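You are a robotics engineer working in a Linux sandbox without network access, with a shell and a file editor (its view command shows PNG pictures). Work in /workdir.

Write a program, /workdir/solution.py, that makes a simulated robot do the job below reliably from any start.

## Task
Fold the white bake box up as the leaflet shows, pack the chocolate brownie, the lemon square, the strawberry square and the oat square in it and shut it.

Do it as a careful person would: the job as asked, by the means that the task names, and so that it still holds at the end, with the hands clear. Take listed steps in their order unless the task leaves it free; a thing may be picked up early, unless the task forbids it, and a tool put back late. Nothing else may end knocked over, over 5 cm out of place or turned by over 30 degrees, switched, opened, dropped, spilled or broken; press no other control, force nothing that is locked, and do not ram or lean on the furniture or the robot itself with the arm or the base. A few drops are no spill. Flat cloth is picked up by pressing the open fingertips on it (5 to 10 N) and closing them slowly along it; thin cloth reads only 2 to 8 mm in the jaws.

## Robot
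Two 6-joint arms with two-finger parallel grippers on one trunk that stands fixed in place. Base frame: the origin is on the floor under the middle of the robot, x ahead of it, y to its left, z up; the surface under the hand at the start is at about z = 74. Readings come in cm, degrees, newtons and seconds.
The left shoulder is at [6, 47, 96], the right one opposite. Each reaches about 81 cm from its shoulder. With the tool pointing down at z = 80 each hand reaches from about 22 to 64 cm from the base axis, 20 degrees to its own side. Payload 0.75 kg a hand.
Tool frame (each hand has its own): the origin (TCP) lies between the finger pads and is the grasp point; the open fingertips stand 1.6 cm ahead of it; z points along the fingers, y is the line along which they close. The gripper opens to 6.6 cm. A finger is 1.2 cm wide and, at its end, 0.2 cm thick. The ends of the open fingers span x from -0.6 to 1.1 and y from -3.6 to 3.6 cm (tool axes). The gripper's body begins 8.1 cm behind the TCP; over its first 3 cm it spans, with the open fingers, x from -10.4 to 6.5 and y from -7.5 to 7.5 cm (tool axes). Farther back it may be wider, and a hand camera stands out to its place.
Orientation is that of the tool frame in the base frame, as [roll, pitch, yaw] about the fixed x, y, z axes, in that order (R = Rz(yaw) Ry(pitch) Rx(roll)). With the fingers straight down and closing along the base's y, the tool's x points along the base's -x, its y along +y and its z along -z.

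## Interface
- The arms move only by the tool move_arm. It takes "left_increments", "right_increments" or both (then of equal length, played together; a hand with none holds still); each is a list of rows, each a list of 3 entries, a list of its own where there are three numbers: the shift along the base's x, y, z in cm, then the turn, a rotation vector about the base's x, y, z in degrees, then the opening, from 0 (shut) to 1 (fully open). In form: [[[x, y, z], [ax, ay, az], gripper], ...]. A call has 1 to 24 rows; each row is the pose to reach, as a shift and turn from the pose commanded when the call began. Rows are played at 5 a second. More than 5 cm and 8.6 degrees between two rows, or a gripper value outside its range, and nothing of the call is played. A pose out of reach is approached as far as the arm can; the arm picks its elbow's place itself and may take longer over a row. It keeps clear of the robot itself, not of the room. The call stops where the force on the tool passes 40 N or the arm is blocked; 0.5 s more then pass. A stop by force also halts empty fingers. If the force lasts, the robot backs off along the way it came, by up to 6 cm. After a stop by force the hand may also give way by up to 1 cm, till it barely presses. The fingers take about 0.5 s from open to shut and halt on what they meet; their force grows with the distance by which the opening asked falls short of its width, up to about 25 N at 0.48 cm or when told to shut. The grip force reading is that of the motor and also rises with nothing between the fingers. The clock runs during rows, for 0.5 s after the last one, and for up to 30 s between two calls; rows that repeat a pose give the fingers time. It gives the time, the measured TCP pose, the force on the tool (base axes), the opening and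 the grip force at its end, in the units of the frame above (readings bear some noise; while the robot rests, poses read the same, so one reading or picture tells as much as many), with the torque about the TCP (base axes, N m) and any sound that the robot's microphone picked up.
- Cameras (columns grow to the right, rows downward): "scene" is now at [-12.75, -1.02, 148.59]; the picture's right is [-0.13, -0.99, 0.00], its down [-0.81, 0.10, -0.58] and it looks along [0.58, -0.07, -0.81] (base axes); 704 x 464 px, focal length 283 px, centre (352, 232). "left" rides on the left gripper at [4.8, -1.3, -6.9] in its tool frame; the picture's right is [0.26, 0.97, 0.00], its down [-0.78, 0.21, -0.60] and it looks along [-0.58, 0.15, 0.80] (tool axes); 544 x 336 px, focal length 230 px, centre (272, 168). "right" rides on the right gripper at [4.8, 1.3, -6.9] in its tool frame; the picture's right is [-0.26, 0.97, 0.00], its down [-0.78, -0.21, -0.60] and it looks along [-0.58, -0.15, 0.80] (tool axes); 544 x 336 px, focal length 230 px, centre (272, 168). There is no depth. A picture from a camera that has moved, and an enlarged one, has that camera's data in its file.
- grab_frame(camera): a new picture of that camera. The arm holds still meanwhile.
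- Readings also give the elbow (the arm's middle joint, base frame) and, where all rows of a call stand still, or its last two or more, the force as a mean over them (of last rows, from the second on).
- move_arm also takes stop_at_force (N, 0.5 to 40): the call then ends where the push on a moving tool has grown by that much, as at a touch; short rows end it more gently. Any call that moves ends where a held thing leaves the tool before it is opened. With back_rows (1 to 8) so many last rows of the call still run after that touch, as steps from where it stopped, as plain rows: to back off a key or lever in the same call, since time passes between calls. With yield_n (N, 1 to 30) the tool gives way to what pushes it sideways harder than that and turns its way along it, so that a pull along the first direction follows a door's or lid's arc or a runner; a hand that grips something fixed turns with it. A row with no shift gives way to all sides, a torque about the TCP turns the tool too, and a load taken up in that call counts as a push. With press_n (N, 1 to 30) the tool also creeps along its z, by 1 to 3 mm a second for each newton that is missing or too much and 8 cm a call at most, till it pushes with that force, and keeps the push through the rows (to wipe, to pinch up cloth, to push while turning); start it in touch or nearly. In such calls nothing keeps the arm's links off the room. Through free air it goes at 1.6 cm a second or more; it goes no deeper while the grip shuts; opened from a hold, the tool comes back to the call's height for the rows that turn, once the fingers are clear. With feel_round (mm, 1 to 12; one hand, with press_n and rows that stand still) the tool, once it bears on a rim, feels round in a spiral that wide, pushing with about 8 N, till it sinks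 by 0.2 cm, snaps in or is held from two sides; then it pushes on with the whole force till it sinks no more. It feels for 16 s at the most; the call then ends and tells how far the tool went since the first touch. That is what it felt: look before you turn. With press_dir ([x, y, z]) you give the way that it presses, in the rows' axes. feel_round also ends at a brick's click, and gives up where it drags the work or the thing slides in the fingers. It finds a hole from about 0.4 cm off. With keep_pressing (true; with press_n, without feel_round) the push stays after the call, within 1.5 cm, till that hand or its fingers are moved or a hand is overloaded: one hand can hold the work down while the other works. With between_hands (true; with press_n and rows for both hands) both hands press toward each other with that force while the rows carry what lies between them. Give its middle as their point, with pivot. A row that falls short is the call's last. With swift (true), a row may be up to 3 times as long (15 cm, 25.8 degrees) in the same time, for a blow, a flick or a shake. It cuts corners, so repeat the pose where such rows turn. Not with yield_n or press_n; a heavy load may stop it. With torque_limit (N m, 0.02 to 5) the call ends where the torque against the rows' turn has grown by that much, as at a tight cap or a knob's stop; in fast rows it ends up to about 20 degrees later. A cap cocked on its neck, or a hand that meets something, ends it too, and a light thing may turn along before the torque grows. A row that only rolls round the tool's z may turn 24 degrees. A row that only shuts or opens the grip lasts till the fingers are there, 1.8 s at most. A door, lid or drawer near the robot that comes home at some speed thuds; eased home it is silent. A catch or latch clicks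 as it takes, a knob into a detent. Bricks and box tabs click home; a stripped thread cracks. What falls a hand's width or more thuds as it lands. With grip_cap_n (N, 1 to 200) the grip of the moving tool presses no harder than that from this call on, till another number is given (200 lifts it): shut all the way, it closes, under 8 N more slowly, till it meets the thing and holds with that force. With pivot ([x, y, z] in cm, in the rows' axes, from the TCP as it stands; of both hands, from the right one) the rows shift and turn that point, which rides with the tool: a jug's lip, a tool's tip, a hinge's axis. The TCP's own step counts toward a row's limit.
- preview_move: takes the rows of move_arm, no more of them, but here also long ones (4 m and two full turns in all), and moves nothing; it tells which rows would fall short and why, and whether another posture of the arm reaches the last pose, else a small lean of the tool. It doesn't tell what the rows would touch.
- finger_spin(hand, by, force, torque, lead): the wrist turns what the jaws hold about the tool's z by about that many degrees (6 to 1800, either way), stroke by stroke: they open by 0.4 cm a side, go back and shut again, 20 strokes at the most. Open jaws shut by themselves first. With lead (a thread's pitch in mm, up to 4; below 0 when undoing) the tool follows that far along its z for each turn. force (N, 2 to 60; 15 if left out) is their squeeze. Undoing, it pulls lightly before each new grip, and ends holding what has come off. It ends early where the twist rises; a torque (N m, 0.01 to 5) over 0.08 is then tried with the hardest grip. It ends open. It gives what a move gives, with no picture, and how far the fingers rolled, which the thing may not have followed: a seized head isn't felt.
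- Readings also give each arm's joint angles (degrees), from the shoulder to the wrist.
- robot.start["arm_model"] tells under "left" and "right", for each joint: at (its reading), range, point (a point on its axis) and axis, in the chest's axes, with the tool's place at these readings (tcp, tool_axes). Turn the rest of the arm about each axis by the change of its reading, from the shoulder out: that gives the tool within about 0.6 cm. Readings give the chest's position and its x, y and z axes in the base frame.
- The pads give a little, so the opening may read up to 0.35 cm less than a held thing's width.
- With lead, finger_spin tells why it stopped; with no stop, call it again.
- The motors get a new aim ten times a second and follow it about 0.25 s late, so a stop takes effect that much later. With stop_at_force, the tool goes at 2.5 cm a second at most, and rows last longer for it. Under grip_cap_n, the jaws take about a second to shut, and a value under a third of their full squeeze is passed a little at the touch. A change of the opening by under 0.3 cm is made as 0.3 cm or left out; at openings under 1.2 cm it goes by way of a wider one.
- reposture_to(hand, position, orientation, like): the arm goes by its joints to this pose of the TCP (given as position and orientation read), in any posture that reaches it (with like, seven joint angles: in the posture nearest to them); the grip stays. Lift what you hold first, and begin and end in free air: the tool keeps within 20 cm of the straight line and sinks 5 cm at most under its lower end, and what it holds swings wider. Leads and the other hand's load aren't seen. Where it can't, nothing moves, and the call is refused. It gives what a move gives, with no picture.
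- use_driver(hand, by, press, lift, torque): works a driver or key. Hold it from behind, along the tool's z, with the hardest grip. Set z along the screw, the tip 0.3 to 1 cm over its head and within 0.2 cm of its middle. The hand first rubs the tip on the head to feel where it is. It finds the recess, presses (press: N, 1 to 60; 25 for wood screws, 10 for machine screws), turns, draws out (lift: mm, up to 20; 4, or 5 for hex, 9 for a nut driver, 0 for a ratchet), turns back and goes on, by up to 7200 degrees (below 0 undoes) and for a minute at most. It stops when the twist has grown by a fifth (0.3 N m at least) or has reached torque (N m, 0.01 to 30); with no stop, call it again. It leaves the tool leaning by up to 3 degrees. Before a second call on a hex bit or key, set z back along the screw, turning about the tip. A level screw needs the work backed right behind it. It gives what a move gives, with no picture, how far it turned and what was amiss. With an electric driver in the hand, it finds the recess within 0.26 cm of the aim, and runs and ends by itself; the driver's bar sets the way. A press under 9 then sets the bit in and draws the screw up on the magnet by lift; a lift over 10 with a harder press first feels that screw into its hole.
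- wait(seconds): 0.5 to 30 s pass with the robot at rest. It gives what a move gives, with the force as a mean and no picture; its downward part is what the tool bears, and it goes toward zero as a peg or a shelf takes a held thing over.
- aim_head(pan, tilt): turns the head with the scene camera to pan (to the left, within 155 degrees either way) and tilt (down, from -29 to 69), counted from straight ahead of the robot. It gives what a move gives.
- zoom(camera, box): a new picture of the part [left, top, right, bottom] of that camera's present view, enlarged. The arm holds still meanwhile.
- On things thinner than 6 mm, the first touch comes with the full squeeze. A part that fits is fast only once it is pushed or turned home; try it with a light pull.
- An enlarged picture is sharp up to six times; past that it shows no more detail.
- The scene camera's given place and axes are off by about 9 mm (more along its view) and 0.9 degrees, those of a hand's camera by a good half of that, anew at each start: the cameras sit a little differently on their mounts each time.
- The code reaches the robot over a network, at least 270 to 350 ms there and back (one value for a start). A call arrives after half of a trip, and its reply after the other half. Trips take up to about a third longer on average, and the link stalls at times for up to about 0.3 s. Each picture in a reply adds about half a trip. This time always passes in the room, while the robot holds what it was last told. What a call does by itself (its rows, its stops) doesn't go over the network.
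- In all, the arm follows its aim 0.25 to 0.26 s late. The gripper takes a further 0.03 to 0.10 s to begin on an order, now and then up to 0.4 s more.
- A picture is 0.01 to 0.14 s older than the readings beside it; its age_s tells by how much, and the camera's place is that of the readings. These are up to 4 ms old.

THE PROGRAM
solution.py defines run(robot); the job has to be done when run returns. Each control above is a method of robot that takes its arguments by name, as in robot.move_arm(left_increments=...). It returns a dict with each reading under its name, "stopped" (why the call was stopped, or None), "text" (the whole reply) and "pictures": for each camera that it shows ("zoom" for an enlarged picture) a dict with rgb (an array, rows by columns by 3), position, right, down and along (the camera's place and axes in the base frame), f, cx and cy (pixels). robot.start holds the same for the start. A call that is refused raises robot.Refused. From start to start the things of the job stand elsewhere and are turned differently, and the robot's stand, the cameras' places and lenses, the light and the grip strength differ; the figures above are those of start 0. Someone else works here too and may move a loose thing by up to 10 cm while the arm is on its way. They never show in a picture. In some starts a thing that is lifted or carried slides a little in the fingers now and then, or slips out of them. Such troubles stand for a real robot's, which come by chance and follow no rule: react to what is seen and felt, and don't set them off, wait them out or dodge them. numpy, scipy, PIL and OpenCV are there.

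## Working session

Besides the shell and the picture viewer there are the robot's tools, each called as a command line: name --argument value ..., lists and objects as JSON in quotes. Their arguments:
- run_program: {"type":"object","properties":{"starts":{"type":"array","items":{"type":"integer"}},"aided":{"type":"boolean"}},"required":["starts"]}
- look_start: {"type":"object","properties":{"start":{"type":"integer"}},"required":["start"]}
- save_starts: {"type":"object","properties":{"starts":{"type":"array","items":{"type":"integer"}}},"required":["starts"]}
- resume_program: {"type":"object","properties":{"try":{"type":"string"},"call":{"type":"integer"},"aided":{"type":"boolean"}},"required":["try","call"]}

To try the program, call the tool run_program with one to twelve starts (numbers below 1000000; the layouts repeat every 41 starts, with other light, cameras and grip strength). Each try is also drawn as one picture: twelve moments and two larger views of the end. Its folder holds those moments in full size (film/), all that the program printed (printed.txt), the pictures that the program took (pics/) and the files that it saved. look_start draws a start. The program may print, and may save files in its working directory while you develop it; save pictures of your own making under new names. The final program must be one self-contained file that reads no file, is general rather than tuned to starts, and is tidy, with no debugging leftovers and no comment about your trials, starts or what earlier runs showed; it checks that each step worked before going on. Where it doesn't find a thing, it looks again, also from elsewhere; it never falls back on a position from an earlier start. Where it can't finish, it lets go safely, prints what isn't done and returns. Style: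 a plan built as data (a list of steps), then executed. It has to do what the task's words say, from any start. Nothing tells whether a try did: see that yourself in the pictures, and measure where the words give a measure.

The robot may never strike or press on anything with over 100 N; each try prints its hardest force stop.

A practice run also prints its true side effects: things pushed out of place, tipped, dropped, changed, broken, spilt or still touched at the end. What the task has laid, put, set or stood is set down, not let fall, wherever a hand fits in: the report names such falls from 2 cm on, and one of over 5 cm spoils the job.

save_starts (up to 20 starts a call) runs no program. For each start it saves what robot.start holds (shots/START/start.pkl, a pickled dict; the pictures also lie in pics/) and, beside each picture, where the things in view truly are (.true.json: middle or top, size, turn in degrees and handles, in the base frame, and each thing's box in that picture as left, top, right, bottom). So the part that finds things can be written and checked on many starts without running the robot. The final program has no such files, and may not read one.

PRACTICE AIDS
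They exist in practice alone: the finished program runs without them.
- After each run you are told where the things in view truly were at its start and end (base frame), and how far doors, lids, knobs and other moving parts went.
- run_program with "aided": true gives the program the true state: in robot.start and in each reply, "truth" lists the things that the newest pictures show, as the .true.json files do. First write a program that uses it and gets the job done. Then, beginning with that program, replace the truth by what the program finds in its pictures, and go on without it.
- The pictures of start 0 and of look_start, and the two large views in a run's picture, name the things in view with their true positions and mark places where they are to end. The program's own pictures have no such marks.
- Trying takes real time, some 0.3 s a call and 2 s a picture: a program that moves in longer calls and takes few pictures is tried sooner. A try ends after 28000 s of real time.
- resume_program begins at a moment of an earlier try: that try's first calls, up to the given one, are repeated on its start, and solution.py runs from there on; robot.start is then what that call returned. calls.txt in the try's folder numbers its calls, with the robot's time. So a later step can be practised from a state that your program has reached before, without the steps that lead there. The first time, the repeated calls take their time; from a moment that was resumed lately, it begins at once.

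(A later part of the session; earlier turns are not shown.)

```bash
cd /workdir && ls && ls runs | tail -12
```

```text
__pycache__
calfit.pkl
det.sh
detail.txt
dv.py
e.py
exp.py
exp12.py.txt
exp49.py.txt
kin.py
last.sh
ld.py
lib1.py
log.txt
main.py
mk.sh
mock.py
mont.py
old
packsim.py
pics
roll.py
runs
shots
solution.py
src
st.py
start0
sub.py
t.py
t1.py
t10.py
t11.py
t12.py
t13.py
t14.py
t15.py
t16.py
t17.py
t18.py
t19.py
t2.py
t20.py
t21.py
t22.py
t23.py
t24.py
t25.py
t26.py
t27.py
t3.py
t4.py
t5.py
t6.py
t7.py
t8.py
t9.py
tk.sh
util.py
v.py
vis.py
103_start49
104_start49
105_start49
106_start49
107_start20
107_start21
107_start22
107_start23
107_start24
107_start25
107_start26
107_start27
```

View /tmp/m.png

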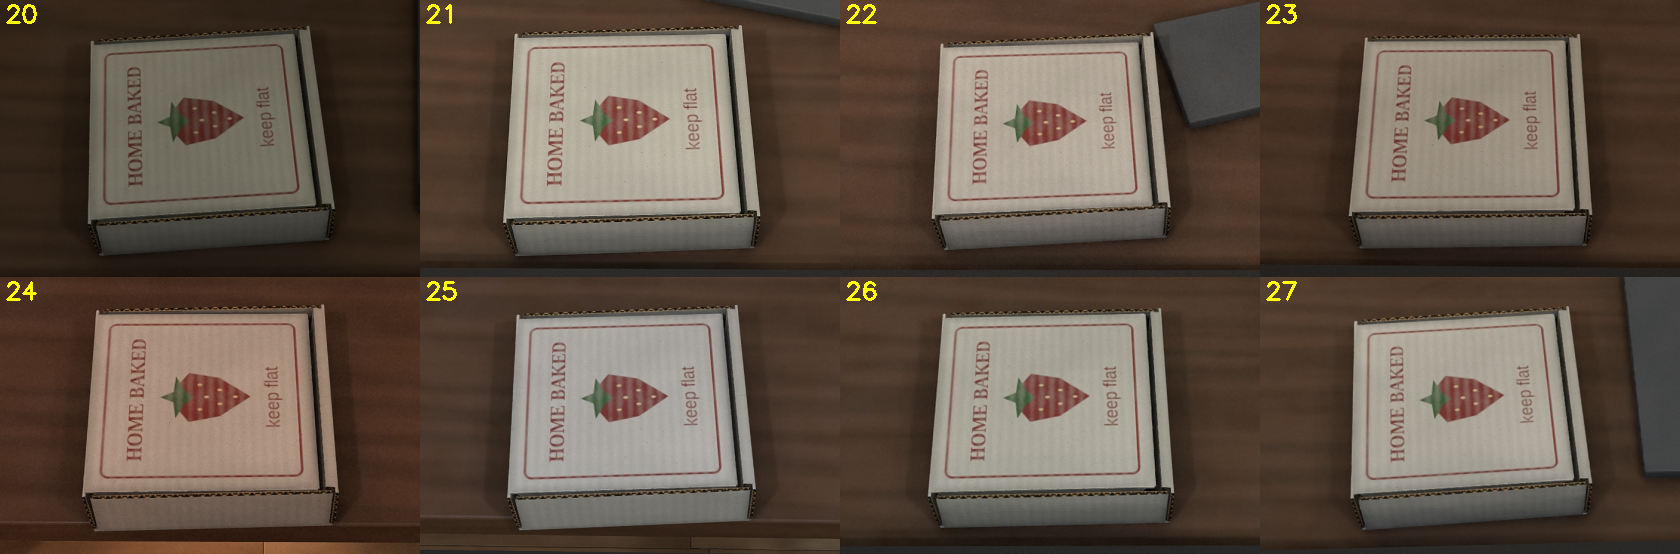

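```bash
cd /workdir && cat src/z_plan.py && cat st.py && python st.py '107_*' && wc -l runs/107_start25/log.txt runs/107_start25/detail.txt
```

```text
# --------------------------------------------------------------------------
# The plan
# --------------------------------------------------------------------------

@dataclass
class Step:
    """An action is repeated until what is then seen reaches the aim; after the last try, the least will do."""
    name: str
    act: Callable           # takes the bench and the number of the try
    measure: Callable
    aim: float
    least: float
    tries: int
    place: Callable = None  # where the box is to stand
    hold: Callable = None   # how the right hand holds it down
    look: Callable = Bench.check
    anyway: bool = False    # the first try is made whatever is seen


def folded(*names):
    """The measure that adds up these creases' angles."""
    return lambda bench: sum(map(bench.sight.fold, names))


def lever(name, goal, crease=None, panel=None):
    return partial(stroke, crease=crease or name, panel=panel or name, goal=goal, gives=name)


def make_plan():
    sides = ["right side", "left side"]
    ears = [("left back ear", 174, 87), ("right back ear", 174, 87),
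            ("left front ear", 162, 79), ("right front ear", 162, 79)]
    return [
        Step("find the flat box", survey, lambda bench: len(bench.white), 3, 3, 4),
        Step("find the cakes", lambda bench, _: bench.find_cakes(), lambda bench: len(bench.cakes), 4, 4, 3),
        *[Step(f"crease the {name}", lever(name, 95), folded(name), 34, 25, 14, place_for_sides) for name in sides],
        *[Step(f"stand the {name} up", partial(sweep, name=name), folded(name), 81, 77, 6, place_for_sides,
               hold_inner_wall) for name in sides],
        *[Step(f"turn the {name} in", partial(fold_ear, name=name, goal=goal), folded(name), aim, aim - 4, 8,
               place_for_sides, hold_inner_wall) for name, goal, aim in ears],
        Step("crease the inner wall", lever("inner wall", 170, "wall top", "inner wall"),
             folded("wall top", "inner wall"), 83, 77, 40, place_for_inner_wall),
        Step("raise the front wall", lever("front wall", 97, "front wall", "wall top"), folded("front wall"),
             42, 36, 14, place_for_inner_wall),
        *[Step(f"square the {name}", partial(square_up, name=name), folded(name), 82, 70, 1, place_for_inner_wall)
          for name in sides],
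        Step("roll the inner wall into its slots", roll_front, folded(*LATCHED), 260, 260, 6, place_for_rolling),
        *[Step(f"turn the {name} in", lever(name, 178), folded(name), 93, 89, 20, place_for_wings)
          for name in ("left lid wing", "right lid wing")],
        Step("turn the lid flap in", lever("lid flap", 107), folded("lid flap"), 51, 45, 14, place_for_wings),
        Step("crease the lid", scoop_lid, folded("lid"), 36, 30, 9, place_for_packing, hold_front_wall),
        Step("raise the back wall", raise_back_wall, folded("back wall"), 30, 24, 8, None, hold_front_wall),
        Step("pack the cakes", pack_cake, cakes_packed, 4, 4, 14, look=Bench.check_with_cakes),
        Step("shut the lid", shut_lid, folded("back wall", "lid"), 168, 163, 5, look=check_lid),
        Step("press the lid home", press_lid, folded("back wall", "lid"), 177, 173, 2, look=check_lid, anyway=True),
    ]


def perform(bench, step):
    before = -np.inf
    for attempt in range(step.tries):
        if step.measure(bench) >= step.aim and (attempt or not step.anyway):
            return
        stuck, before = step.measure(bench) < before + 1, step.measure(bench)
        try:
            if step.place:
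                bring(bench, step.place(bench), closely=stuck)
            bench.hold_with(step.hold)
            step.act(bench, attempt)
        except Trouble as trouble:
            print(f"{step.name}: {trouble}")
            bench.back_off()
        step.look(bench)
    if step.measure(bench) < step.least:
        raise Trouble("its tries are used up")


def run(robot):
    bench, steps = Bench(robot), make_plan()
    for k, step in enumerate(steps):
        try:
            perform(bench, step)
        except Trouble as trouble:
            print(f"Stopped at '{step.name}': {trouble}. Not done: {'; '.join(rest.name for rest in steps[k:])}.")
            bench.back_off()
            return
    print("The box is folded, packed and shut.")
import re,glob,sys
for d in sorted(glob.glob('runs/'+sys.argv[1])):
    try: L=open(d+'/detail.txt').read().split('\n')
    except: continue
    step=None; cnt={}
    for l in L:
        m=re.match(r'# == (\d+) ',l)
        if m: step=int(m[1]); cnt[step]=0
        elif step is not None and re.match(r'\d+ (take_stand|sweep|fold_ear|roll_front|scoop_lid|raise_back_wall|take_cake|shut_lid|press_lid)',l): 
            if not last: cnt[step]+=1
            last=True
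        elif ' see ' in l or 'SEE' in l: last=False
        if step is None: last=False
    print(d[5:],' '.join('%d:%d'%kv for kv in cnt.items() if kv[0]>1))
107_start20 2:3 3:2 4:2 5:2 6:2 7:2 8:2 9:2 10:5 11:4 12:1 13:1 14:2 15:4 16:6 17:4 18:1 19:1 20:4 21:1 22:1
107_start21 2:4 3:3 4:2 5:1 6:2 7:2 8:2 9:2 10:5 11:5 12:1 13:1 14:1 15:5 16:4 17:4 18:1 19:1 20:4 21:1 22:1
107_start22 2:3 3:3 4:2 5:2 6:2 7:2 8:2 9:2 10:4 11:4 12:1 13:1 14:1 15:4 16:4 17:3 18:1 19:1 20:4 21:1 22:1
107_start23 2:3 3:3 4:2 5:1 6:2 7:2 8:2 9:2 10:6 11:4 12:1 13:1 14:1 15:4 16:4 17:3 18:1 19:1 20:4 21:1 22:1
107_start24 2:3 3:2 4:2 5:2 6:2 7:2 8:2 9:2 10:4 11:3 12:1 13:1 14:1 15:4 16:4 17:3 18:1 19:1 20:5 21:1 22:1
107_start25 2:4 3:4 4:2 5:1 6:2 7:2 8:2 9:2 10:6 11:3 12:1 13:1 14:1 15:18 16:17 17:3 18:1 19:1 20:4 21:1 22:1
107_start26 2:3 3:3 4:2 5:1 6:2 7:2 8:2 9:2 10:4 11:5 12:1 13:1 14:1 15:5 16:4 17:3 18:1 19:1 20:4 21:1 22:1
107_start27 2:3 3:3 4:2 5:2 6:2 7:2 8:2 9:2 10:8 11:5 12:1 13:1 14:1 15:4 16:5 17:2 18:1 19:1 20:4 21:1 22:1
  142 runs/107_start25/log.txt
 1095 runs/107_start25/detail.txt
 1237 total
```

```bash
cd /workdir && cat src/f_fold.py
```

```text
# --------------------------------------------------------------------------
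# Levering panels up from the table
# --------------------------------------------------------------------------

@dataclass
class Lever:
    """One finger stands on the box a little inside a crease; the other bears on the panel beyond it.

    While the hand rolls over the standing finger, the panel's edge clings to the other one's pad.
    Once the panel stands steeply enough to the pad, it slides, and closing the fingers folds it on.
    A flat panel needs so hard a pinch that the standing finger may slip as far as the crease.
    """
    middle: np.ndarray    # of the crease
    out: np.ndarray
    length: float
    start: float
    inset: float
    side: int             # which finger stands
    skew: float           # how far the hand leans along the crease, to keep its wrist bent
    SLIDES = 55

    def clinging(self, roll):
        rise = sine(self.start) + self.inset / self.length * sine(roll)
        return max(self.start, roll + np.degrees(np.arcsin(min(sine(self.SLIDES + 1), rise))))

    def farthest(self, roll):
        if self.clinging(roll) - roll < self.SLIDES:
            return self.clinging(roll)
        return roll + np.degrees(np.arccos(max(-1.0, (0.45 - self.inset * cosine(roll)) / self.length)))

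    def flattening(self, angle):
        """The roll at which the free fingertip bears on a panel that is folded far over."""
        radius = self.length - 1.35
        return bearing([self.inset + radius * cosine(angle), radius * sine(angle) - CARD / 2 * cosine(angle)])

    def width(self, roll, angle):
        """The opening that holds the panel at an angle."""
        if angle - roll < 90:
            return self.inset * cosine(roll) + self.length * cosine(angle - roll) + CARD / 2 * sine(angle - roll)
        return (self.inset * sine(angle) + CARD / 2) / sine(angle - roll)

    def pose(self, roll, angle=None, press=0.0):
        """The hand at a roll, open or holding the panel at an angle."""
        raised = CARD / 2 + 0.2 * sine(max(roll, 0)) + 0.6 * sine(abs(self.skew)) * cosine(roll)
        R = leaning(-self.out, roll) @ turn(self.out, self.skew) @ pointing_down(-self.side * self.out)
        pose = Pose(self.middle - self.out * self.inset + UP * raised, R, side=self.side, push=-press * UP)
        if angle is None:
            return pose
        width = min(FULL_GAP, self.width(roll, angle))
        squeeze = 1.3 + self.inset * (self.start < 12)
        return pose.but(width=width, gap=width - squeeze * (angle - roll < self.SLIDES))


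def chord(bench, crease, panel):
    """The length and the angle of the line from a crease to the far edge of its own or a farther panel."""
    near, far = PANELS[crease], PANELS[panel]
    line = bench.within(bench.on(panel, far.crease + far.out * far.length)[0]) - near.crease - UP * CARD / 2
    return np.hypot(line @ near.out, line[2]), bearing([line @ near.out, line[2]])


def lever_for(bench, crease, panel):
    """The way to lever a panel about a crease that best suits the left arm."""
    (length, start), near = chord(bench, crease, panel), PANELS[crease]
    inset = min(4.6, FULL_GAP - 0.45 - length * (max(cosine(start), 0) + 0.04 * sine(start)))
    levers = [Lever(bench.at(*near.crease[:2], CARD / 2), bench.way(*near.out[:2]), length, max(start, 0), inset,
                    side, skew) for skew in (0, -5, 5, -10, 10, -14, 14) for side in (-1, 1)]

    def merit(lever):
        poses = [lever.pose(roll) for roll in range(0, 41, 8)]
        return min(6, slack("left", *poses[:3 if start < 4 else 6])), -abs(lever.skew), slack("left", *poses)

    return max(levers, key=merit)


def widest_roll(bench, lever, crease, goal):
    """How far the hand can roll before its pad leaves the edge, its reach ends or the gripper meets the box."""
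    for roll in range(42, 14, -2):
        poses = [lever.pose(0), lever.pose(roll / 2), lever.pose(roll, min(goal, lever.farthest(roll)))]
        on_pad = lever.length * sine(lever.SLIDES) - lever.inset * sine(roll)
        if on_pad > 0.8 and slack("left", *poses) > 3 and bench.clearance("left", poses[-1], [crease]) > 0.3:
            break
    return roll


def take_stand(bench, lever, roll, force):
    """Set the standing finger down, and move the lever's pivot to where it has landed."""
    stand, wide = lever.pose(roll), lever.out * min(1.2, max(lever.inset, 1.0))
    bench.move("left", stand.shifted(UP * 7 + wide), stand.shifted(UP * 2 + wide), stand.shifted(UP * 1.4),
               stand.shifted(UP * 0.8), step=2, hold=2)
    bench.home_in("left", 0.25)
    bench.move("left", stand.shifted(UP * 0.1), lever.pose(roll, press=force), step=0.9, hold=2)
    miss = (bench.arms["left"].now(lever.side).tip - stand.tip) * [1, 1, 0]
    lever.inset -= miss @ lever.out
    lever.middle = lever.middle + miss - lever.out * (miss @ lever.out)


def flatten(bench, lever, roll, start, goal):
    """Fold a panel on until it lies nearly flat between the fingertips, and let it come back."""
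    def roll_at(angle):
        easing = np.interp(angle, [start, 135], [roll, lever.flattening(135)])
        return min(roll, easing, lever.flattening(max(angle, 135)))

    path = [lever.pose(roll_at(angle), angle, 32) for angle in np.linspace(start, goal, 10)]
    bench.move("left", *path, spin=4, jaw=0.5, hold=2, grip_cap_n=14)
    bench.move("left", *[pose.but(push=-15 * UP) for pose in path[::-2]], spin=6, jaw=0.9, hold=0)


def leave_stand(bench, lever):
    """Open and roll back slowly, since a panel that snaps back loses its crease."""
    arm = bench.arms["left"]
    with suppress(Trouble):
        roll = np.degrees(np.arcsin(arm.now().R[:, 2] @ lever.out))
        eased = lever.pose(roll, press=9).but(gap=arm.width + 0.3)
        bench.move("left", eased, eased, lever.pose(0.7 * roll, press=9), lever.pose(2, press=6), jaw=0.45, hold=0)
    bench.move("left", lever.pose(2).shifted(UP * 0.8), lever.pose(0).shifted(UP * 7))


def stroke(bench, _, crease, panel, goal, gives):
    """Lever a panel about a crease toward an angle. Of the two creases on the way, the one named last gives."""
    arm, lever = bench.arms["left"], lever_for(bench, crease, panel)
    bench.approach("left", lever.pose(0).shifted(UP * 7))
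    bench.expect_folding(gives, min(goal, lever.farthest(42)), PANELS_ON[panel])
    widest, first = widest_roll(bench, lever, crease, goal), min(0.0, 0.15 * lever.start - 3)
    force = np.interp(lever.start, [10, 45], [26, 19])

    def press():
        return np.clip(-arm.wanted.push[2] + 0.7 * (force - arm.force[2]), force - 6, force + 14)

    take_stand(bench, lever, first, force + 3)
    with suppress(Trouble):
        bench.move("left", lever.pose(first, lever.start, press()), jaw=0.4, hold=4, grip_cap_n=13)
        for roll in np.linspace(0, widest, 5)[1:]:
            angle = min(goal, lever.clinging(roll))
            bench.move("left", lever.pose(roll, angle, press()), spin=3, jaw=0.3, hold=0,
                       grip_cap_n=np.interp(lever.start, [3, 7], [18, 9]))
            if lever.start < 12 and arm.grip < 2:
                break
        if goal > 150 and lever.inset > lever.length + 0.2 and angle > 80:
            flatten(bench, lever, roll, angle, goal)
        else:
            last = min(goal, lever.farthest(roll), roll + 108)
            while angle + 1 < last and arm.width < lever.width(roll, angle) + 0.35:
                angle = min(angle + 20, last)
                bench.move("left", lever.pose(roll, angle, press() + 6), jaw=0.35, hold=2, grip_cap_n=14)
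    leave_stand(bench, lever)


def square_up(bench, _, name):
    """Pinch a side wall upright, with the inner finger standing on the floor."""
    lever = replace(lever_for(bench, name, name), inset=3.5)
    stand = lever.pose(0, press=12)
    bench.approach("left", lever.pose(0).shifted(UP * 7))
    bench.sight.doubt([name], 3.5)
    take_stand(bench, lever, 0, 12)
    bench.move("left", stand.but(gap=3.3), jaw=0.5, hold=3, grip_cap_n=8)
    bench.move("left", stand, lever.pose(0).shifted(UP * 0.8), lever.pose(0).shifted(UP * 7), jaw=0.6)


# --------------------------------------------------------------------------
# Pushing the sides and the ears round their creases
# --------------------------------------------------------------------------

def holding_pose(bench, hand, spot, others):
    """How a hand best presses both fingertips on a flat spot while the other goes through some poses."""
    def merit(pose):
        return min(slack(hand, pose) / 3, bench.clearance(hand, pose), 3 * bench.headroom(hand, pose) - 2, 4,
                   *(hands_apart({hand: pose, other(hand): working}) for working in others))

    return max((Pose(spot + UP * (CARD + 0.6 * sine(lean)),
                     leaning(toward, lean) @ pointing_down(s * np.cross(UP, toward)))
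                for lean in (15, 25, 35, 42) for toward in map(heading, SIDE[hand] * np.arange(60, 151, 15))
                for s in (-1, 1)), key=merit)


def sweep_poses(bench, name, angles):
    """The shut fingers, upright, as they push a side wall through these angles."""
    panel, poses = PANELS[name], []
    middle, out = bench.at(*panel.crease[:2], CARD / 2), bench.way(*panel.out[:2])
    for angle in angles:
        top = panel.length * sine(angle)
        z = top - 1.1 * sine(max(90, angle))
        at_face = (z * cosine(angle) + CARD / 2) / sine(angle)
        at_edge = panel.length * cosine(angle) + CARD / 2 * sine(angle) + 0.38 * (top - z)
        poses.append(Pose(middle + out * (max(at_face, at_edge) + 0.2) + UP * z, pointing_down(bench.way(-1, 0)), 0.0))
    return poses


def sweep(bench, attempt, name):
    """Push a side wall far over the floor, so that it springs back to upright."""
    start, out = bench.sight.fold(name), bench.way(*PANELS[name].out[:2])
    goal, force = 142, 24 + 4 * min(attempt, 3)
    poses = sweep_poses(bench, name, [start, *np.linspace(start + 15, goal, 9)])
    low = min(1.4, poses[0].tip[2] - TABLE - 0.7) * (start < 65)
    before = poses[0].shifted(out * (0.9 + 0.5 * low) - UP * low).but(R=leaning(-out, 9) @ poses[0].R)
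    bench.approach("left", before.shifted(UP * 3))
    bench.expect_folding(name, goal + 15, PANELS_ON[name])
    bench.move("left", before, hold=2)
    bench.home_in("left", 0.3)
    with suppress(Trouble):
        bench.move("left", *poses[1:])
        bench.move("left", poses[-1].but(push=-force * UP), hold=12)
    back = sweep_poses(bench, name, np.linspace(goal - 7, 70, 6))
    bench.move("left", *back, back[-1].shifted(out * 0.5 + UP * 4))


def touching(bench, name, spot, folds, R, side):
    """A finger (or both, shut: side 0) as it bears on a panel's outer face, its tip over a spot of the panel."""
    point, axes = bench.on(name, [*spot, 0], folds)
    local = finger_edges(side) @ R.T @ axes
    over = PANELS[name].beyond(local + [*spot, 0]) <= 0
    return Pose(point - axes[:, 2] * (local[over, 2].max() + CARD / 2), R, FULL_GAP * abs(side), side)


def ear_poses(bench, name, angles, pinch):
    """A finger takes an ear round its crease.

    At first that is the outer finger, low down, where it hardly bends the side wall. To pinch, it is the
    inner one, and the outer one backs the side wall up.
    """
    panel = PANELS[name]
    sign, wall = int(np.sign(panel.crease[0])), min(bench.sight.fold(panel.parent), 84)
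    inward, poses = bench.way(-sign, 0), []
    for angle in angles:
        radius = np.interp(angle, [0, 90], [3.8, 3.2 if pinch else 2.4])
        spot = (sign * (10.4 if pinch else 9.4), panel.crease[1] + panel.out[1] * radius)
        folds = {name: angle, panel.parent: wall}
        pose = touching(bench, name, spot, folds, pointing_down(sign * inward), sign if pinch else -sign)
        if pinch:
            behind = bench.on(panel.parent, [sign * 13, panel.crease[1], -CARD / 2], folds)[0]
            pose.gap = min(FULL_GAP, (pose.tip - behind) @ inward + np.interp(angle, [70, 95, 115], [1.5, 0.6, 0]))
        poses.append(pose)
    return poses


def fold_ear(bench, _, name, goal):
    start = bench.sight.fold(name)
    pinch = start > 35
    goal = goal if pinch else 105
    poses = ear_poses(bench, name, np.linspace(start, goal, 11), pinch)
    before = poses[0].shifted(-1.3 * bench.on(name, PANELS[name].crease)[1][:, 2] * [1, 1, 0])
    clear = UP * 5 + bench.way(*np.sign(PANELS[name].crease[:2]) * [3, -2.5]) * (not pinch)
    bench.approach("left", before.shifted(clear))
    bench.expect_folding(name, goal, [PANELS[name].parent])
    bench.move("left", before, step=1.5, hold=2)
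    bench.home_in("left", 0.3)
    with suppress(Trouble):
        bench.move("left", *poses, jaw=0.6, hold=2, grip_cap_n=15)
    back = ear_poses(bench, name, np.linspace(goal, springs_back_to(goal) - 15, 5), pinch)
    bench.move("left", *back, back[-1].shifted(clear), jaw=0.8)


def hold_inner_wall(bench):
    """The right hand holds the flat inner wall down, out of the way of the work on the sides and ears."""
    working = sweep_poses(bench, "right side", [60, 160])
    with bench.supposing(bench.sight.place, {"left side": 82, "right side": 82}):
        for name in ("left front ear", "right front ear"):
            working += ear_poses(bench, name, [0, 45, 90, 110], False) + ear_poses(bench, name, [55, 90], True)
        pose = holding_pose(bench, "right", bench.at(0, -16.3), working)
    bench.hold_down("right", pose, 19)


def place_for_sides(bench):
    return bench.clear_of_slate((max(38.5, bench.near_edge + 14.5), 25, 0), ((-13.5, -20), (13.5, 0)))


def place_for_inner_wall(bench):
    return bench.clear_of_slate(place_for_sides(bench), ((-3, -23), (3, 0)))


def place_for_wings(bench):
    return bench.clear_of_slate((max(39.5, bench.near_edge + 13.5), 15, 0), ((-9, -10), (9, 0)))


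# --------------------------------------------------------------------------
# Rolling the front wall over the ears
# --------------------------------------------------------------------------

FRONT = PANELS["front wall"].crease[1]
LATCHED = {"front wall": 89, "wall top": 83, "inner wall": 97}
SPRUNG = {"front wall": 53, "wall top": 18, "inner wall": 84}


def roll_poses(bench, tilt):
    """The right hand's outer finger raises the front wall, then its inner one takes the inner wall round."""
    def pose(lean, y, z, gap=FULL_GAP):
        R = leaning(bench.way(-1, 0), tilt) @ leaning(bench.way(0, -1), lean) @ pointing_down(bench.way(0, 1))
        return Pose(bench.at(-1, FRONT + y, z + 0.6 * (sine(tilt) - 0.2)), R, gap, -1)

    def raising(angle, clear):
        out = CARD / 2 + clear
        return pose(30, -4 * cosine(angle) - out * sine(angle), CARD / 2 + 4 * sine(angle) - out * cosine(angle))

    def rolling(top, inner, lean):
        folds = {"front wall": 91, "wall top": top, "inner wall": inner}
        _, y, z = bench.within(bench.on("inner wall", PANELS["inner wall"].crease - [0, 3.7, CARD / 2], folds)[0])
        gap = (y - FRONT + 0.05) / cosine(lean)
        return pose(lean, -0.05, z - gap * sine(lean), gap)

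    start = min(bench.sight.fold("front wall"), 80)
    stages = [(6, 81, 30), (7, 97, 28), (9, 112, 24), (12, 125, 20), (18, 133, 15), (28, 135, 8), (50, 122, 2)]
    return [raising(start - 3, 1.2), *[raising(a, 0.2 * cosine(a)) for a in np.linspace(start, 91, 6)],
            pose(30, -0.15, 5.0), pose(30, -0.15, 5.0, 4.3), *[rolling(*stage) for stage in stages]]


def rolling_tilt(bench):
    """How well the right arm can roll the wall, and how far it best tilts toward the robot for that."""
    return max((bench.ease("right", *roll_poses(bench, tilt)[::2], roll_poses(bench, tilt)[-1]) - tilt / 100, tilt)
               for tilt in (12, 20, 28, 34))


@cache
def place_for_rolling(bench):
    def merit(place):
        with bench.supposing(place):
            return rolling_tilt(bench)[0] - abs(place[0] - 35) / 50 - abs(place[2]) / 100

    parts = ((-9, -9.6), (9, 0)), ((-5, -13.5), (2, 0))
    return max((bench.clear_of_slate((max(x, bench.near_edge + 6.5), 14.5, yaw), *parts)
                for x in (31, 33, 35) for yaw in (0, 10, 20)), key=merit)


def pressing_pose(bench, spot):
    """How the left hand best sets its shut fingertips on a spot beside the right one."""
    def merit(pose):
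        return min(slack("left", pose) / 3, *(hands_apart({"left": way, "right": bench.arms["right"].wanted})
                                              for way in (pose, pose.backed(5))))

    return max((Pose(spot, leaning(heading(toward), lean) @ pointing_down(heading(closing)), 0.0)
                for lean in (20, 30, 40) for toward in range(30, 121, 15) for closing in range(0, 360, 45)), key=merit)


def let_go_of_front(bench, pose):
    wide = pose.but(gap=FULL_GAP).shifted(bench.way(0, -2) + UP * 2)
    bench.move("right", pose, wide, wide.shifted(bench.way(0, -2) + UP * 5), step=1, jaw=0.6)


def press_tabs_home(bench):
    """The right hand keeps the two walls lightly together; both hands push down until the tabs click."""
    right, clicks = bench.arms["right"], bench.rig.clicks
    clamp = right.wanted.shifted(UP * (right.now(-1).tip - right.wanted.tip)[2]).but(push=-4 * UP)
    bench.move("right", clamp)
    bench.withdraw("left")
    presser = pressing_pose(bench, bench.at(6, FRONT + 0.45, 5.5))
    bench.travel("left", presser.backed(12))
    bench.move("left", presser.backed(2).shifted(UP * 0.7), presser.shifted(UP * 0.8), hold=2)
    bench.home_in("left")
    bench.move("left", presser.shifted(-UP * 0.2).but(push=-8 * UP), hold=3)
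    with suppress(Trouble):
        for force in (14, 20, 26, 31, 35, 38, 41):
            clamp = clamp.shifted(-UP * 0.2).but(push=-8 * UP)
            bench.move("right", clamp, hold=3, grip_cap_n=6)
            bench.move("left", presser.shifted(-UP * 0.3).but(push=-force * UP), hold=3)
            if bench.rig.clicks > clicks + 1 or bench.arms["left"].force[2] > 35:
                break
    loose = clamp.but(gap=1.6, width=None, push=np.zeros(3)).shifted(bench.way(0, -0.3))
    bench.move("right", loose, hold=3)
    bench.move("left", presser.shifted(UP), presser.backed(8), hold=2)
    let_go_of_front(bench, loose)
    return bench.rig.clicks > clicks


def roll_front(bench, _):
    right, poses = bench.arms["right"], roll_poses(bench, rolling_tilt(bench)[1])
    bench.hold_down("left", holding_pose(bench, "left", bench.at(0, 1), poses[:1] + poses[6:]), 16)
    bench.approach("right", poses[0].shifted(UP * 6 + bench.way(0, -2)))
    for name, angle in SPRUNG.items():
        bench.sight.expect_fold(name, angle, 13)
    bench.move("right", poses[0], hold=2)
    bench.home_in("right", 0.25)
    with suppress(Trouble):
        for part in (poses[1:8], *([pose] for pose in poses[8:])):
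            bench.move("right", *part, step=0.6, jaw=0.4, spin=3, hold=2, grip_cap_n=15)
        bench.move("right", poses[-1].but(gap=0, width=0.9), hold=5, grip_cap_n=200)
    if right.adrift or right.width > 1.6:
        let_go_of_front(bench, right.now(-1))
    elif press_tabs_home(bench):
        for name, angle in LATCHED.items():
            bench.sight.expect_fold(name, angle, 13 if name == "front wall" else 1)
    bench.withdraw("left")
    for name in PANELS:
        if "side" in name or "front ear" in name:
            bench.sight.expect_fold(name, 87.5, 2.5)
```

```bash
cd /workdir && sed -n 60,115p runs/107_start25/log.txt | cut -c1-220
```

```text
== 15 turn the left lid wing in call 533 t1286
  541 see 0.91 at 39.4,15.0,2 box -0.5,0.4,0.3
  554 see 0.91 at 40.0,15.0,2 box -0.6,0.5,0.6
  567 see 0.90 at 41.0,15.1,3 box -0.6,0.5,0.9
  575 see 0.91 at 40.3,14.9,3 box -0.5,0.5,0.0
  588 see 0.91 at 41.1,15.0,4 box -0.6,0.5,0.4
  596 see 0.94 at 40.4,14.8,3 box -0.5,0.5,0.5
  !! 605 stopped in row 9 (left hand): the force on the tool passed its limit at 40 N (the readings are from after the 
  611 see 0.93  box -0.5,0.5,0.9 rfe=84(90?)
  619 see 0.94 at 40.3,14.8,3 box -0.6,0.6,0.2
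  631 see 0.93  box -0.6,0.5,0.8
  639 see 0.94  box -0.5,0.5,-0.1
  652 see 0.93 at 41.1,14.8,4 box -0.5,0.5,0.3
  660 see 0.93 at 40.4,14.7,3 box -0.5,0.5,0.5
  673 see 0.93 at 41.1,14.8,4 box -0.5,0.5,0.9
  681 see 0.93 at 40.5,14.9,4 box -0.6,0.5,0.5
  694 see 0.93 at 41.2,14.9,4 box -0.6,0.5,0.8
  702 see 0.93 at 40.5,14.8,4 box -0.5,0.5,0.5
  715 see 0.93  box -0.5,0.5,0.1
  723 see 0.93  box -0.6,0.5,0.5
  737 see 0.93 at 41.3,14.8,4 box -0.5,0.5,0.2
  745 see 0.93 at 40.6,14.8,4 box -0.6,0.5,0.4
  758 see 0.93 at 41.3,15.0,4 box -0.6,0.5,0.7
  766 see 0.93 at 40.5,14.8,4 box -0.5,0.5,0.2
  779 see 0.93 at 41.2,14.9,4 box -0.6,0.5,0.6
  787 see 0.93 at 40.4,14.8,4 box -0.5,0.5,0.1
  800 see 0.93  box -0.5,0.5,0.7
  808 see 0.93 at 40.5,14.9,4 box -0.5,0.5,0.5
  !! 815 stopped in row 4 (left hand): the force on the tool passed its limit at 50 N (the readings are from after the 
  822 see 0.93  box -0.5,0.5,0.5
  839 see 0.95 at 41.6,14.7,1 box -0.6,0.5,0.9 llw=13
  855 see 0.94  box -0.5,0.5,-0.0 llw=38
  874 see 0.94 at 41.8,14.6,0 box -0.5,0.5,0.8 llw=78
  882 see 0.94 at 40.0,14.9,1 box -0.6,0.5,0.4
  900 see 0.94  box -0.5,0.5,0.4 llw=97
== 16 turn the right lid wing in call 900 t2029
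  913 see 0.94  box -0.6,0.5,1.0
  926 see 0.93  box -0.5,0.5,0.5
  939 see 0.93  box -0.6,0.5,0.2
  952 see 0.93  box -0.6,0.5,0.7
  965 see 0.93  box -0.6,0.5,0.4
  978 see 0.93  box -0.5,0.5,0.1
  991 see 0.92  box -0.5,0.5,0.6
  1005 see 0.92  box -0.5,0.4,0.1
  1019 see 0.92  box -0.6,0.5,0.8
  1027 see 0.93 at 39.9,15.0,2 box -0.5,0.4,0.7
  1041 see 0.93  box -0.5,0.5,0.3
  1055 see 0.92  box -0.6,0.5,0.8
  1069 see 0.92 at 40.3,14.7,4 box -0.5,0.4,0.1
  1084 see 0.91 at 40.0,14.5,5 box -0.6,0.5,0.4 rlw=6
  1099 see 0.97 at 39.5,14.0,8 box -0.5,0.5,0.8 rlw=21
  1107 see 0.93 at 39.9,14.8,3 box -0.5,0.5,0.9
  1122 see 0.88 at 39.5,14.5,6 box -0.6,0.5,0.4 rlw=33
  1140 see 0.96 at 39.1,14.4,7 box -0.5,0.5,0.2 rlw=64
  1148 see 0.94 at 39.9,14.9,2 box -0.6,0.5,0.6
  1165 see 0.93  box -0.5,0.5,0.5 rlw=94
```

```bash
cd /workdir && awk '/^# == 15/{f=1} f{print}' runs/107_start25/detail.txt | head -90 | cut -c1-200
```

```text
# == 15 turn the left lid wing in call 533 t1286
535 travel L -0.0,12.1,3.3 e -0.0,0.0,-0.0 w6.60 g0 F0,-1,3 box -0.5,0.4,0.7 
537 slide L -8.2,12.3,0.4 e -0.1,0.1,0.1 w6.58 g0 F-2,1,21 box -7.3,0.6,7.0 
538 slide L -0.1,12.0,0.4 e -0.1,-0.1,0.1 w6.54 g0 F-5,3,19 box -0.6,0.4,2.0 
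539 slide L -0.1,12.1,8.2 e -0.1,-0.0,-0.1 w6.60 g0 F-1,0,-3 box -0.6,0.4,2.0 
540 travel L -15.5,43.0,27.0 e 0.0,-0.0,0.0 w6.60 g0 F3,1,0 box -0.6,0.4,2.0 
#   541 see 0.91 at 39.4,15.0,2 box -0.5,0.4,0.3
543 travel L -5.7,23.2,7.3 e -0.0,-0.0,0.0 w6.60 g0 F1,-1,2 box -0.5,0.4,0.3 
545 take_stand L -6.1,23.4,1.0 e -0.5,0.2,-0.1 w6.60 g0 F-2,1,3 box -0.5,0.4,0.3 
546 home_in L -5.7,23.3,1.0 e -0.1,0.1,-0.1 w6.60 g0 F-3,0,2 box -0.5,0.4,0.3 
547 take_stand L -5.7,23.3,0.5 e -0.0,0.1,0.2 w6.58 g0 F0,3,27 box -0.5,0.4,0.3 
548 stroke L -5.8,23.3,0.5 e -0.2,-0.0,0.2 w6.10 g11 F-5,1,26 box -0.6,0.4,0.3 
549 stroke L -7.0,23.3,0.5 e 0.0,0.0,-0.1 w3.35 g2 F4,0,12 box -1.1,0.6,1.3 
550 leave_stand L -5.7,23.2,0.5 e 0.1,-0.1,0.2 w6.54 g0 F1,-1,10 box 0.1,0.5,1.3 
551 leave_stand L -5.7,23.1,7.4 e 0.0,-0.2,0.0 w6.60 g0 F-0,1,-3 box -0.0,0.5,1.3 
553 travel L -14.1,43.5,27.0 e 0.0,-0.0,-0.0 w6.60 g0 F0,-0,-3 box -0.0,0.5,1.3 
#   554 see 0.91 at 40.0,15.0,2 box -0.6,0.5,0.6
556 travel L -5.7,23.2,7.3 e -0.1,0.0,0.0 w6.60 g0 F1,-1,3 box -0.6,0.5,0.6 
558 take_stand L -6.0,23.3,1.0 e -0.4,0.1,-0.1 w6.60 g0 F-2,1,3 box -0.6,0.5,0.6 
559 home_in L -5.5,23.2,1.1 e 0.2,0.0,0.0 w6.60 g0 F-2,1,1 box -0.6,0.5,0.6 
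560 take_stand L -5.5,23.2,0.5 e 0.2,0.0,0.2 w6.49 g0 F3,-0,27 box -0.6,0.5,0.6 
561 stroke L -5.9,23.2,0.5 e -0.2,-0.0,0.2 w6.02 g11 F-5,-2,24 box -0.6,0.5,0.6 
562 stroke L -7.3,23.3,0.5 e -0.0,0.0,-0.2 w2.74 g1 F2,1,14 box -1.2,0.6,1.6 
563 leave_stand L -5.3,23.2,0.5 e 0.2,-0.0,0.2 w6.60 g0 F5,1,6 box 0.4,0.6,1.6 
564 leave_stand L -5.5,23.3,7.3 e 0.0,0.1,0.0 w6.60 g0 F-0,1,-3 box 0.4,0.6,1.6 
566 travel L -14.1,43.5,27.0 e 0.0,-0.1,0.0 w6.60 g0 F1,1,-2 box 0.4,0.6,1.6 
#   567 see 0.90 at 41.0,15.1,3 box -0.6,0.5,0.9
569 travel L -0.1,12.1,3.2 e -0.1,-0.0,-0.1 w6.60 g0 F2,1,2 box -0.6,0.5,0.9 
571 slide L 0.8,12.2,0.5 e -0.0,0.0,0.2 w6.54 g0 F-4,3,23 box 0.9,0.6,4.0 
572 slide L 0.2,12.1,0.5 e 0.2,0.0,0.2 w6.60 g0 F2,0,19 box 0.4,0.3,3.0 
573 slide L -0.1,12.0,8.1 e -0.1,-0.1,-0.2 w6.60 g0 F-1,0,-3 box 0.3,0.4,3.0 
574 travel L -15.4,43.0,27.0 e 0.1,0.0,-0.0 w6.60 g0 F3,1,1 box 0.3,0.4,3.0 
#   575 see 0.91 at 40.3,14.9,3 box -0.5,0.5,0.0
577 travel L -5.7,23.3,7.4 e -0.0,0.0,0.1 w6.60 g0 F2,-0,4 box -0.5,0.5,0.0 
579 take_stand L -6.0,23.4,1.0 e -0.3,0.2,-0.1 w6.60 g0 F-1,1,2 box -0.5,0.5,0.0 
580 home_in L -5.7,23.3,1.0 e 0.0,0.1,-0.1 w6.60 g0 F-3,1,1 box -0.5,0.5,0.0 
581 take_stand L -5.6,23.2,0.5 e 0.1,-0.0,0.2 w6.51 g0 F3,0,30 box -0.5,0.5,0.0 
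582 stroke L -5.8,23.2,0.5 e -0.2,-0.0,0.2 w6.10 g10 F-6,-1,26 box -0.6,0.5,0.0 
583 stroke L -6.9,23.2,0.5 e 0.1,0.0,-0.1 w3.25 g1 F3,1,13 box -1.1,0.6,1.0 
584 leave_stand L -5.4,23.2,0.5 e 0.2,-0.0,0.2 w6.53 g0 F0,-1,10 box 0.2,0.6,1.0 
585 leave_stand L -5.6,23.2,7.2 e 0.0,0.0,-0.1 w6.56 g0 F-1,-0,-3 box 0.2,0.6,1.0 
587 travel L -14.1,43.9,27.0 e -0.1,-0.0,-0.0 w6.56 g0 F0,-0,-3 box 0.2,0.6,1.0 
#   588 see 0.91 at 41.1,15.0,4 box -0.6,0.5,0.4
590 travel L -0.0,12.2,3.2 e -0.0,0.1,-0.1 w6.56 g0 F2,-1,2 box -0.6,0.5,0.4 
592 slide L 0.8,12.1,0.5 e -0.0,0.1,0.2 w6.48 g0 F-2,1,25 box 1.0,0.5,4.0 
593 slide L 0.2,12.1,0.4 e 0.2,0.0,0.1 w6.56 g0 F3,0,19 box 0.5,0.3,4.0 
594 slide L -0.1,12.2,8.2 e -0.1,0.1,-0.1 w6.56 g0 F-0,1,-4 box 0.4,0.3,4.0 
595 travel L -15.5,43.0,27.0 e 0.0,-0.0,0.0 w6.56 g0 F2,2,1 box 0.4,0.3,4.0 
#   596 see 0.94 at 40.4,14.8,3 box -0.5,0.5,0.5
598 travel L -5.7,23.3,7.4 e -0.0,0.0,0.1 w6.56 g0 F2,-1,2 box -0.5,0.5,0.5 
600 take_stand L -6.0,23.4,1.0 e -0.3,0.2,-0.1 w6.56 g0 F-2,1,2 box -0.5,0.5,0.5 
601 home_in L -5.6,23.2,1.1 e 0.0,-0.0,-0.0 w6.56 g0 F-3,0,-1 box -0.5,0.5,0.5 
602 take_stand L -5.6,23.3,0.5 e 0.1,0.0,0.2 w6.49 g0 F1,1,30 box -0.5,0.5,0.5 
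603 stroke L -5.8,23.2,0.5 e -0.1,-0.0,0.2 w6.15 g11 F-6,-2,26 box -0.6,0.5,0.5 
604 stroke L -6.8,23.3,0.5 e 0.2,0.0,-0.1 w3.30 g1 F3,-0,11 box -1.1,0.6,1.5 
#   !! 605 stopped in row 9 (left hand): the force on the tool passed its limit at 40 N (the readings are from after the 
605 leave_stand L -8.2,23.2,0.9 e 0.0,0.0,0.0 w4.32 g0 F-3,-0,9 box -0.5,0.6,1.5 
606 leave_stand L -5.1,23.2,7.5 e 0.5,-0.1,0.2 w6.60 g0 F-1,1,-3 box 0.1,0.5,0.5 
607 travel L -5.1,23.2,8.4 e 0.5,-0.1,0.2 w6.60 g0 F-0,1,-3 box 0.1,0.5,0.5 
610 travel L -13.7,44.0,27.0 e 0.0,-0.0,0.0 w6.60 g0 F-0,-1,-3 box 0.1,0.5,0.5 
#   611 see 0.93  box -0.5,0.5,0.9 rfe=84(90?)
613 travel L 0.0,12.2,3.2 e 0.0,0.1,-0.1 w6.60 g0 F2,-1,3 box -0.5,0.5,0.9 
615 slide L 0.9,12.0,0.5 e 0.1,0.1,0.2 w6.49 g0 F-2,2,26 box 1.0,0.3,4.0 
616 slide L 0.2,12.2,0.5 e 0.2,0.1,0.2 w6.58 g0 F2,1,19 box 0.3,0.4,3.0 
617 slide L -0.1,12.1,8.0 e -0.1,0.0,-0.3 w6.60 g0 F-0,1,-4 box 0.2,0.4,3.0 
618 travel L -15.5,43.0,27.1 e -0.0,0.0,0.1 w6.60 g0 F3,1,1 box 0.2,0.4,3.0 
#   619 see 0.94 at 40.3,14.8,3 box -0.6,0.6,0.2
621 travel L -5.6,23.2,7.3 e 0.1,-0.0,0.0 w6.60 g0 F1,-1,2 box -0.6,0.6,0.2 
623 take_stand L -5.9,23.2,1.1 e -0.2,-0.0,-0.0 w6.60 g0 F0,-0,2 box -0.6,0.6,0.2 
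624 take_stand L -6.0,23.3,0.5 e -0.3,0.1,0.2 w6.54 g0 F-5,3,32 box -0.6,0.6,0.2 
625 stroke L -6.1,23.3,0.5 e -0.1,-0.0,0.2 w5.76 g11 F1,1,27 box -0.6,0.5,0.2 
626 stroke L -7.4,23.3,0.5 e 0.1,0.0,-0.1 w2.79 g1 F2,1,11 box -1.2,0.7,1.2 
627 leave_stand L -5.9,23.3,0.5 e 0.2,-0.0,0.2 w6.56 g0 F2,-0,10 box 0.0,0.6,1.2 
628 leave_stand L -6.0,23.3,7.2 e 0.1,-0.0,-0.1 w6.60 g0 F1,2,-3 box -0.1,0.6,1.2 
630 travel L -14.1,43.9,27.1 e 0.1,-0.0,0.1 w6.60 g0 F-0,-0,-3 box -0.1,0.6,1.2 
#   631 see 0.93  box -0.6,0.5,0.8
633 travel L 0.0,12.2,3.3 e 0.0,0.1,0.0 w6.60 g0 F1,-1,2 box -0.6,0.5,0.8 
635 slide L 0.6,12.1,0.4 e 0.0,0.1,0.1 w6.49 g0 F-3,3,27 box 0.7,0.4,4.0 
636 slide L 0.2,12.1,0.5 e 0.2,-0.0,0.2 w6.60 g0 F0,1,19 box 0.4,0.2,3.0 
637 slide L -0.1,12.1,8.0 e -0.1,0.0,-0.3 w6.60 g0 F-1,-0,-3 box 0.3,0.3,3.0 
638 travel L -15.5,42.9,27.1 e 0.0,-0.1,0.1 w6.60 g0 F3,0,-0 box 0.3,0.3,3.0 
#   639 see 0.94  box -0.5,0.5,-0.1
641 travel L -5.6,23.2,7.3 e 0.0,-0.0,0.0 w6.60 g0 F2,0,3 box -0.5,0.5,-0.1 
643 take_stand L -6.1,23.4,0.9 e -0.4,0.2,-0.1 w6.60 g0 F-3,0,2 box -0.5,0.5,-0.1 
644 home_in L -5.6,23.2,1.1 e 0.0,0.0,-0.0 w6.60 g0 F-2,-0,-3 box -0.5,0.5,-0.1 
645 take_stand L -5.6,23.3,0.5 e 0.1,0.0,0.2 w6.53 g0 F2,-1,29 box -0.5,0.5,-0.1 
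646 stroke L -5.9,23.2,0.5 e -0.2,-0.0,0.2 w6.05 g11 F-7,-1,29 box -0.6,0.5,0.9 
647 stroke L -7.0,23.3,0.5 e -0.0,-0.0,-0.1 w3.21 g1 F1,-0,9 box -1.1,0.6,1.9 
648 leave_stand L -5.5,23.2,0.5 e 0.2,-0.0,0.2 w6.56 g0 F1,-0,9 box 0.3,0.5,0.9 
649 leave_stand L -5.6,23.3,7.2 e -0.0,0.1,-0.1 w6.60 g0 F-0,1,-3 box 0.3,0.5,0.9 
```

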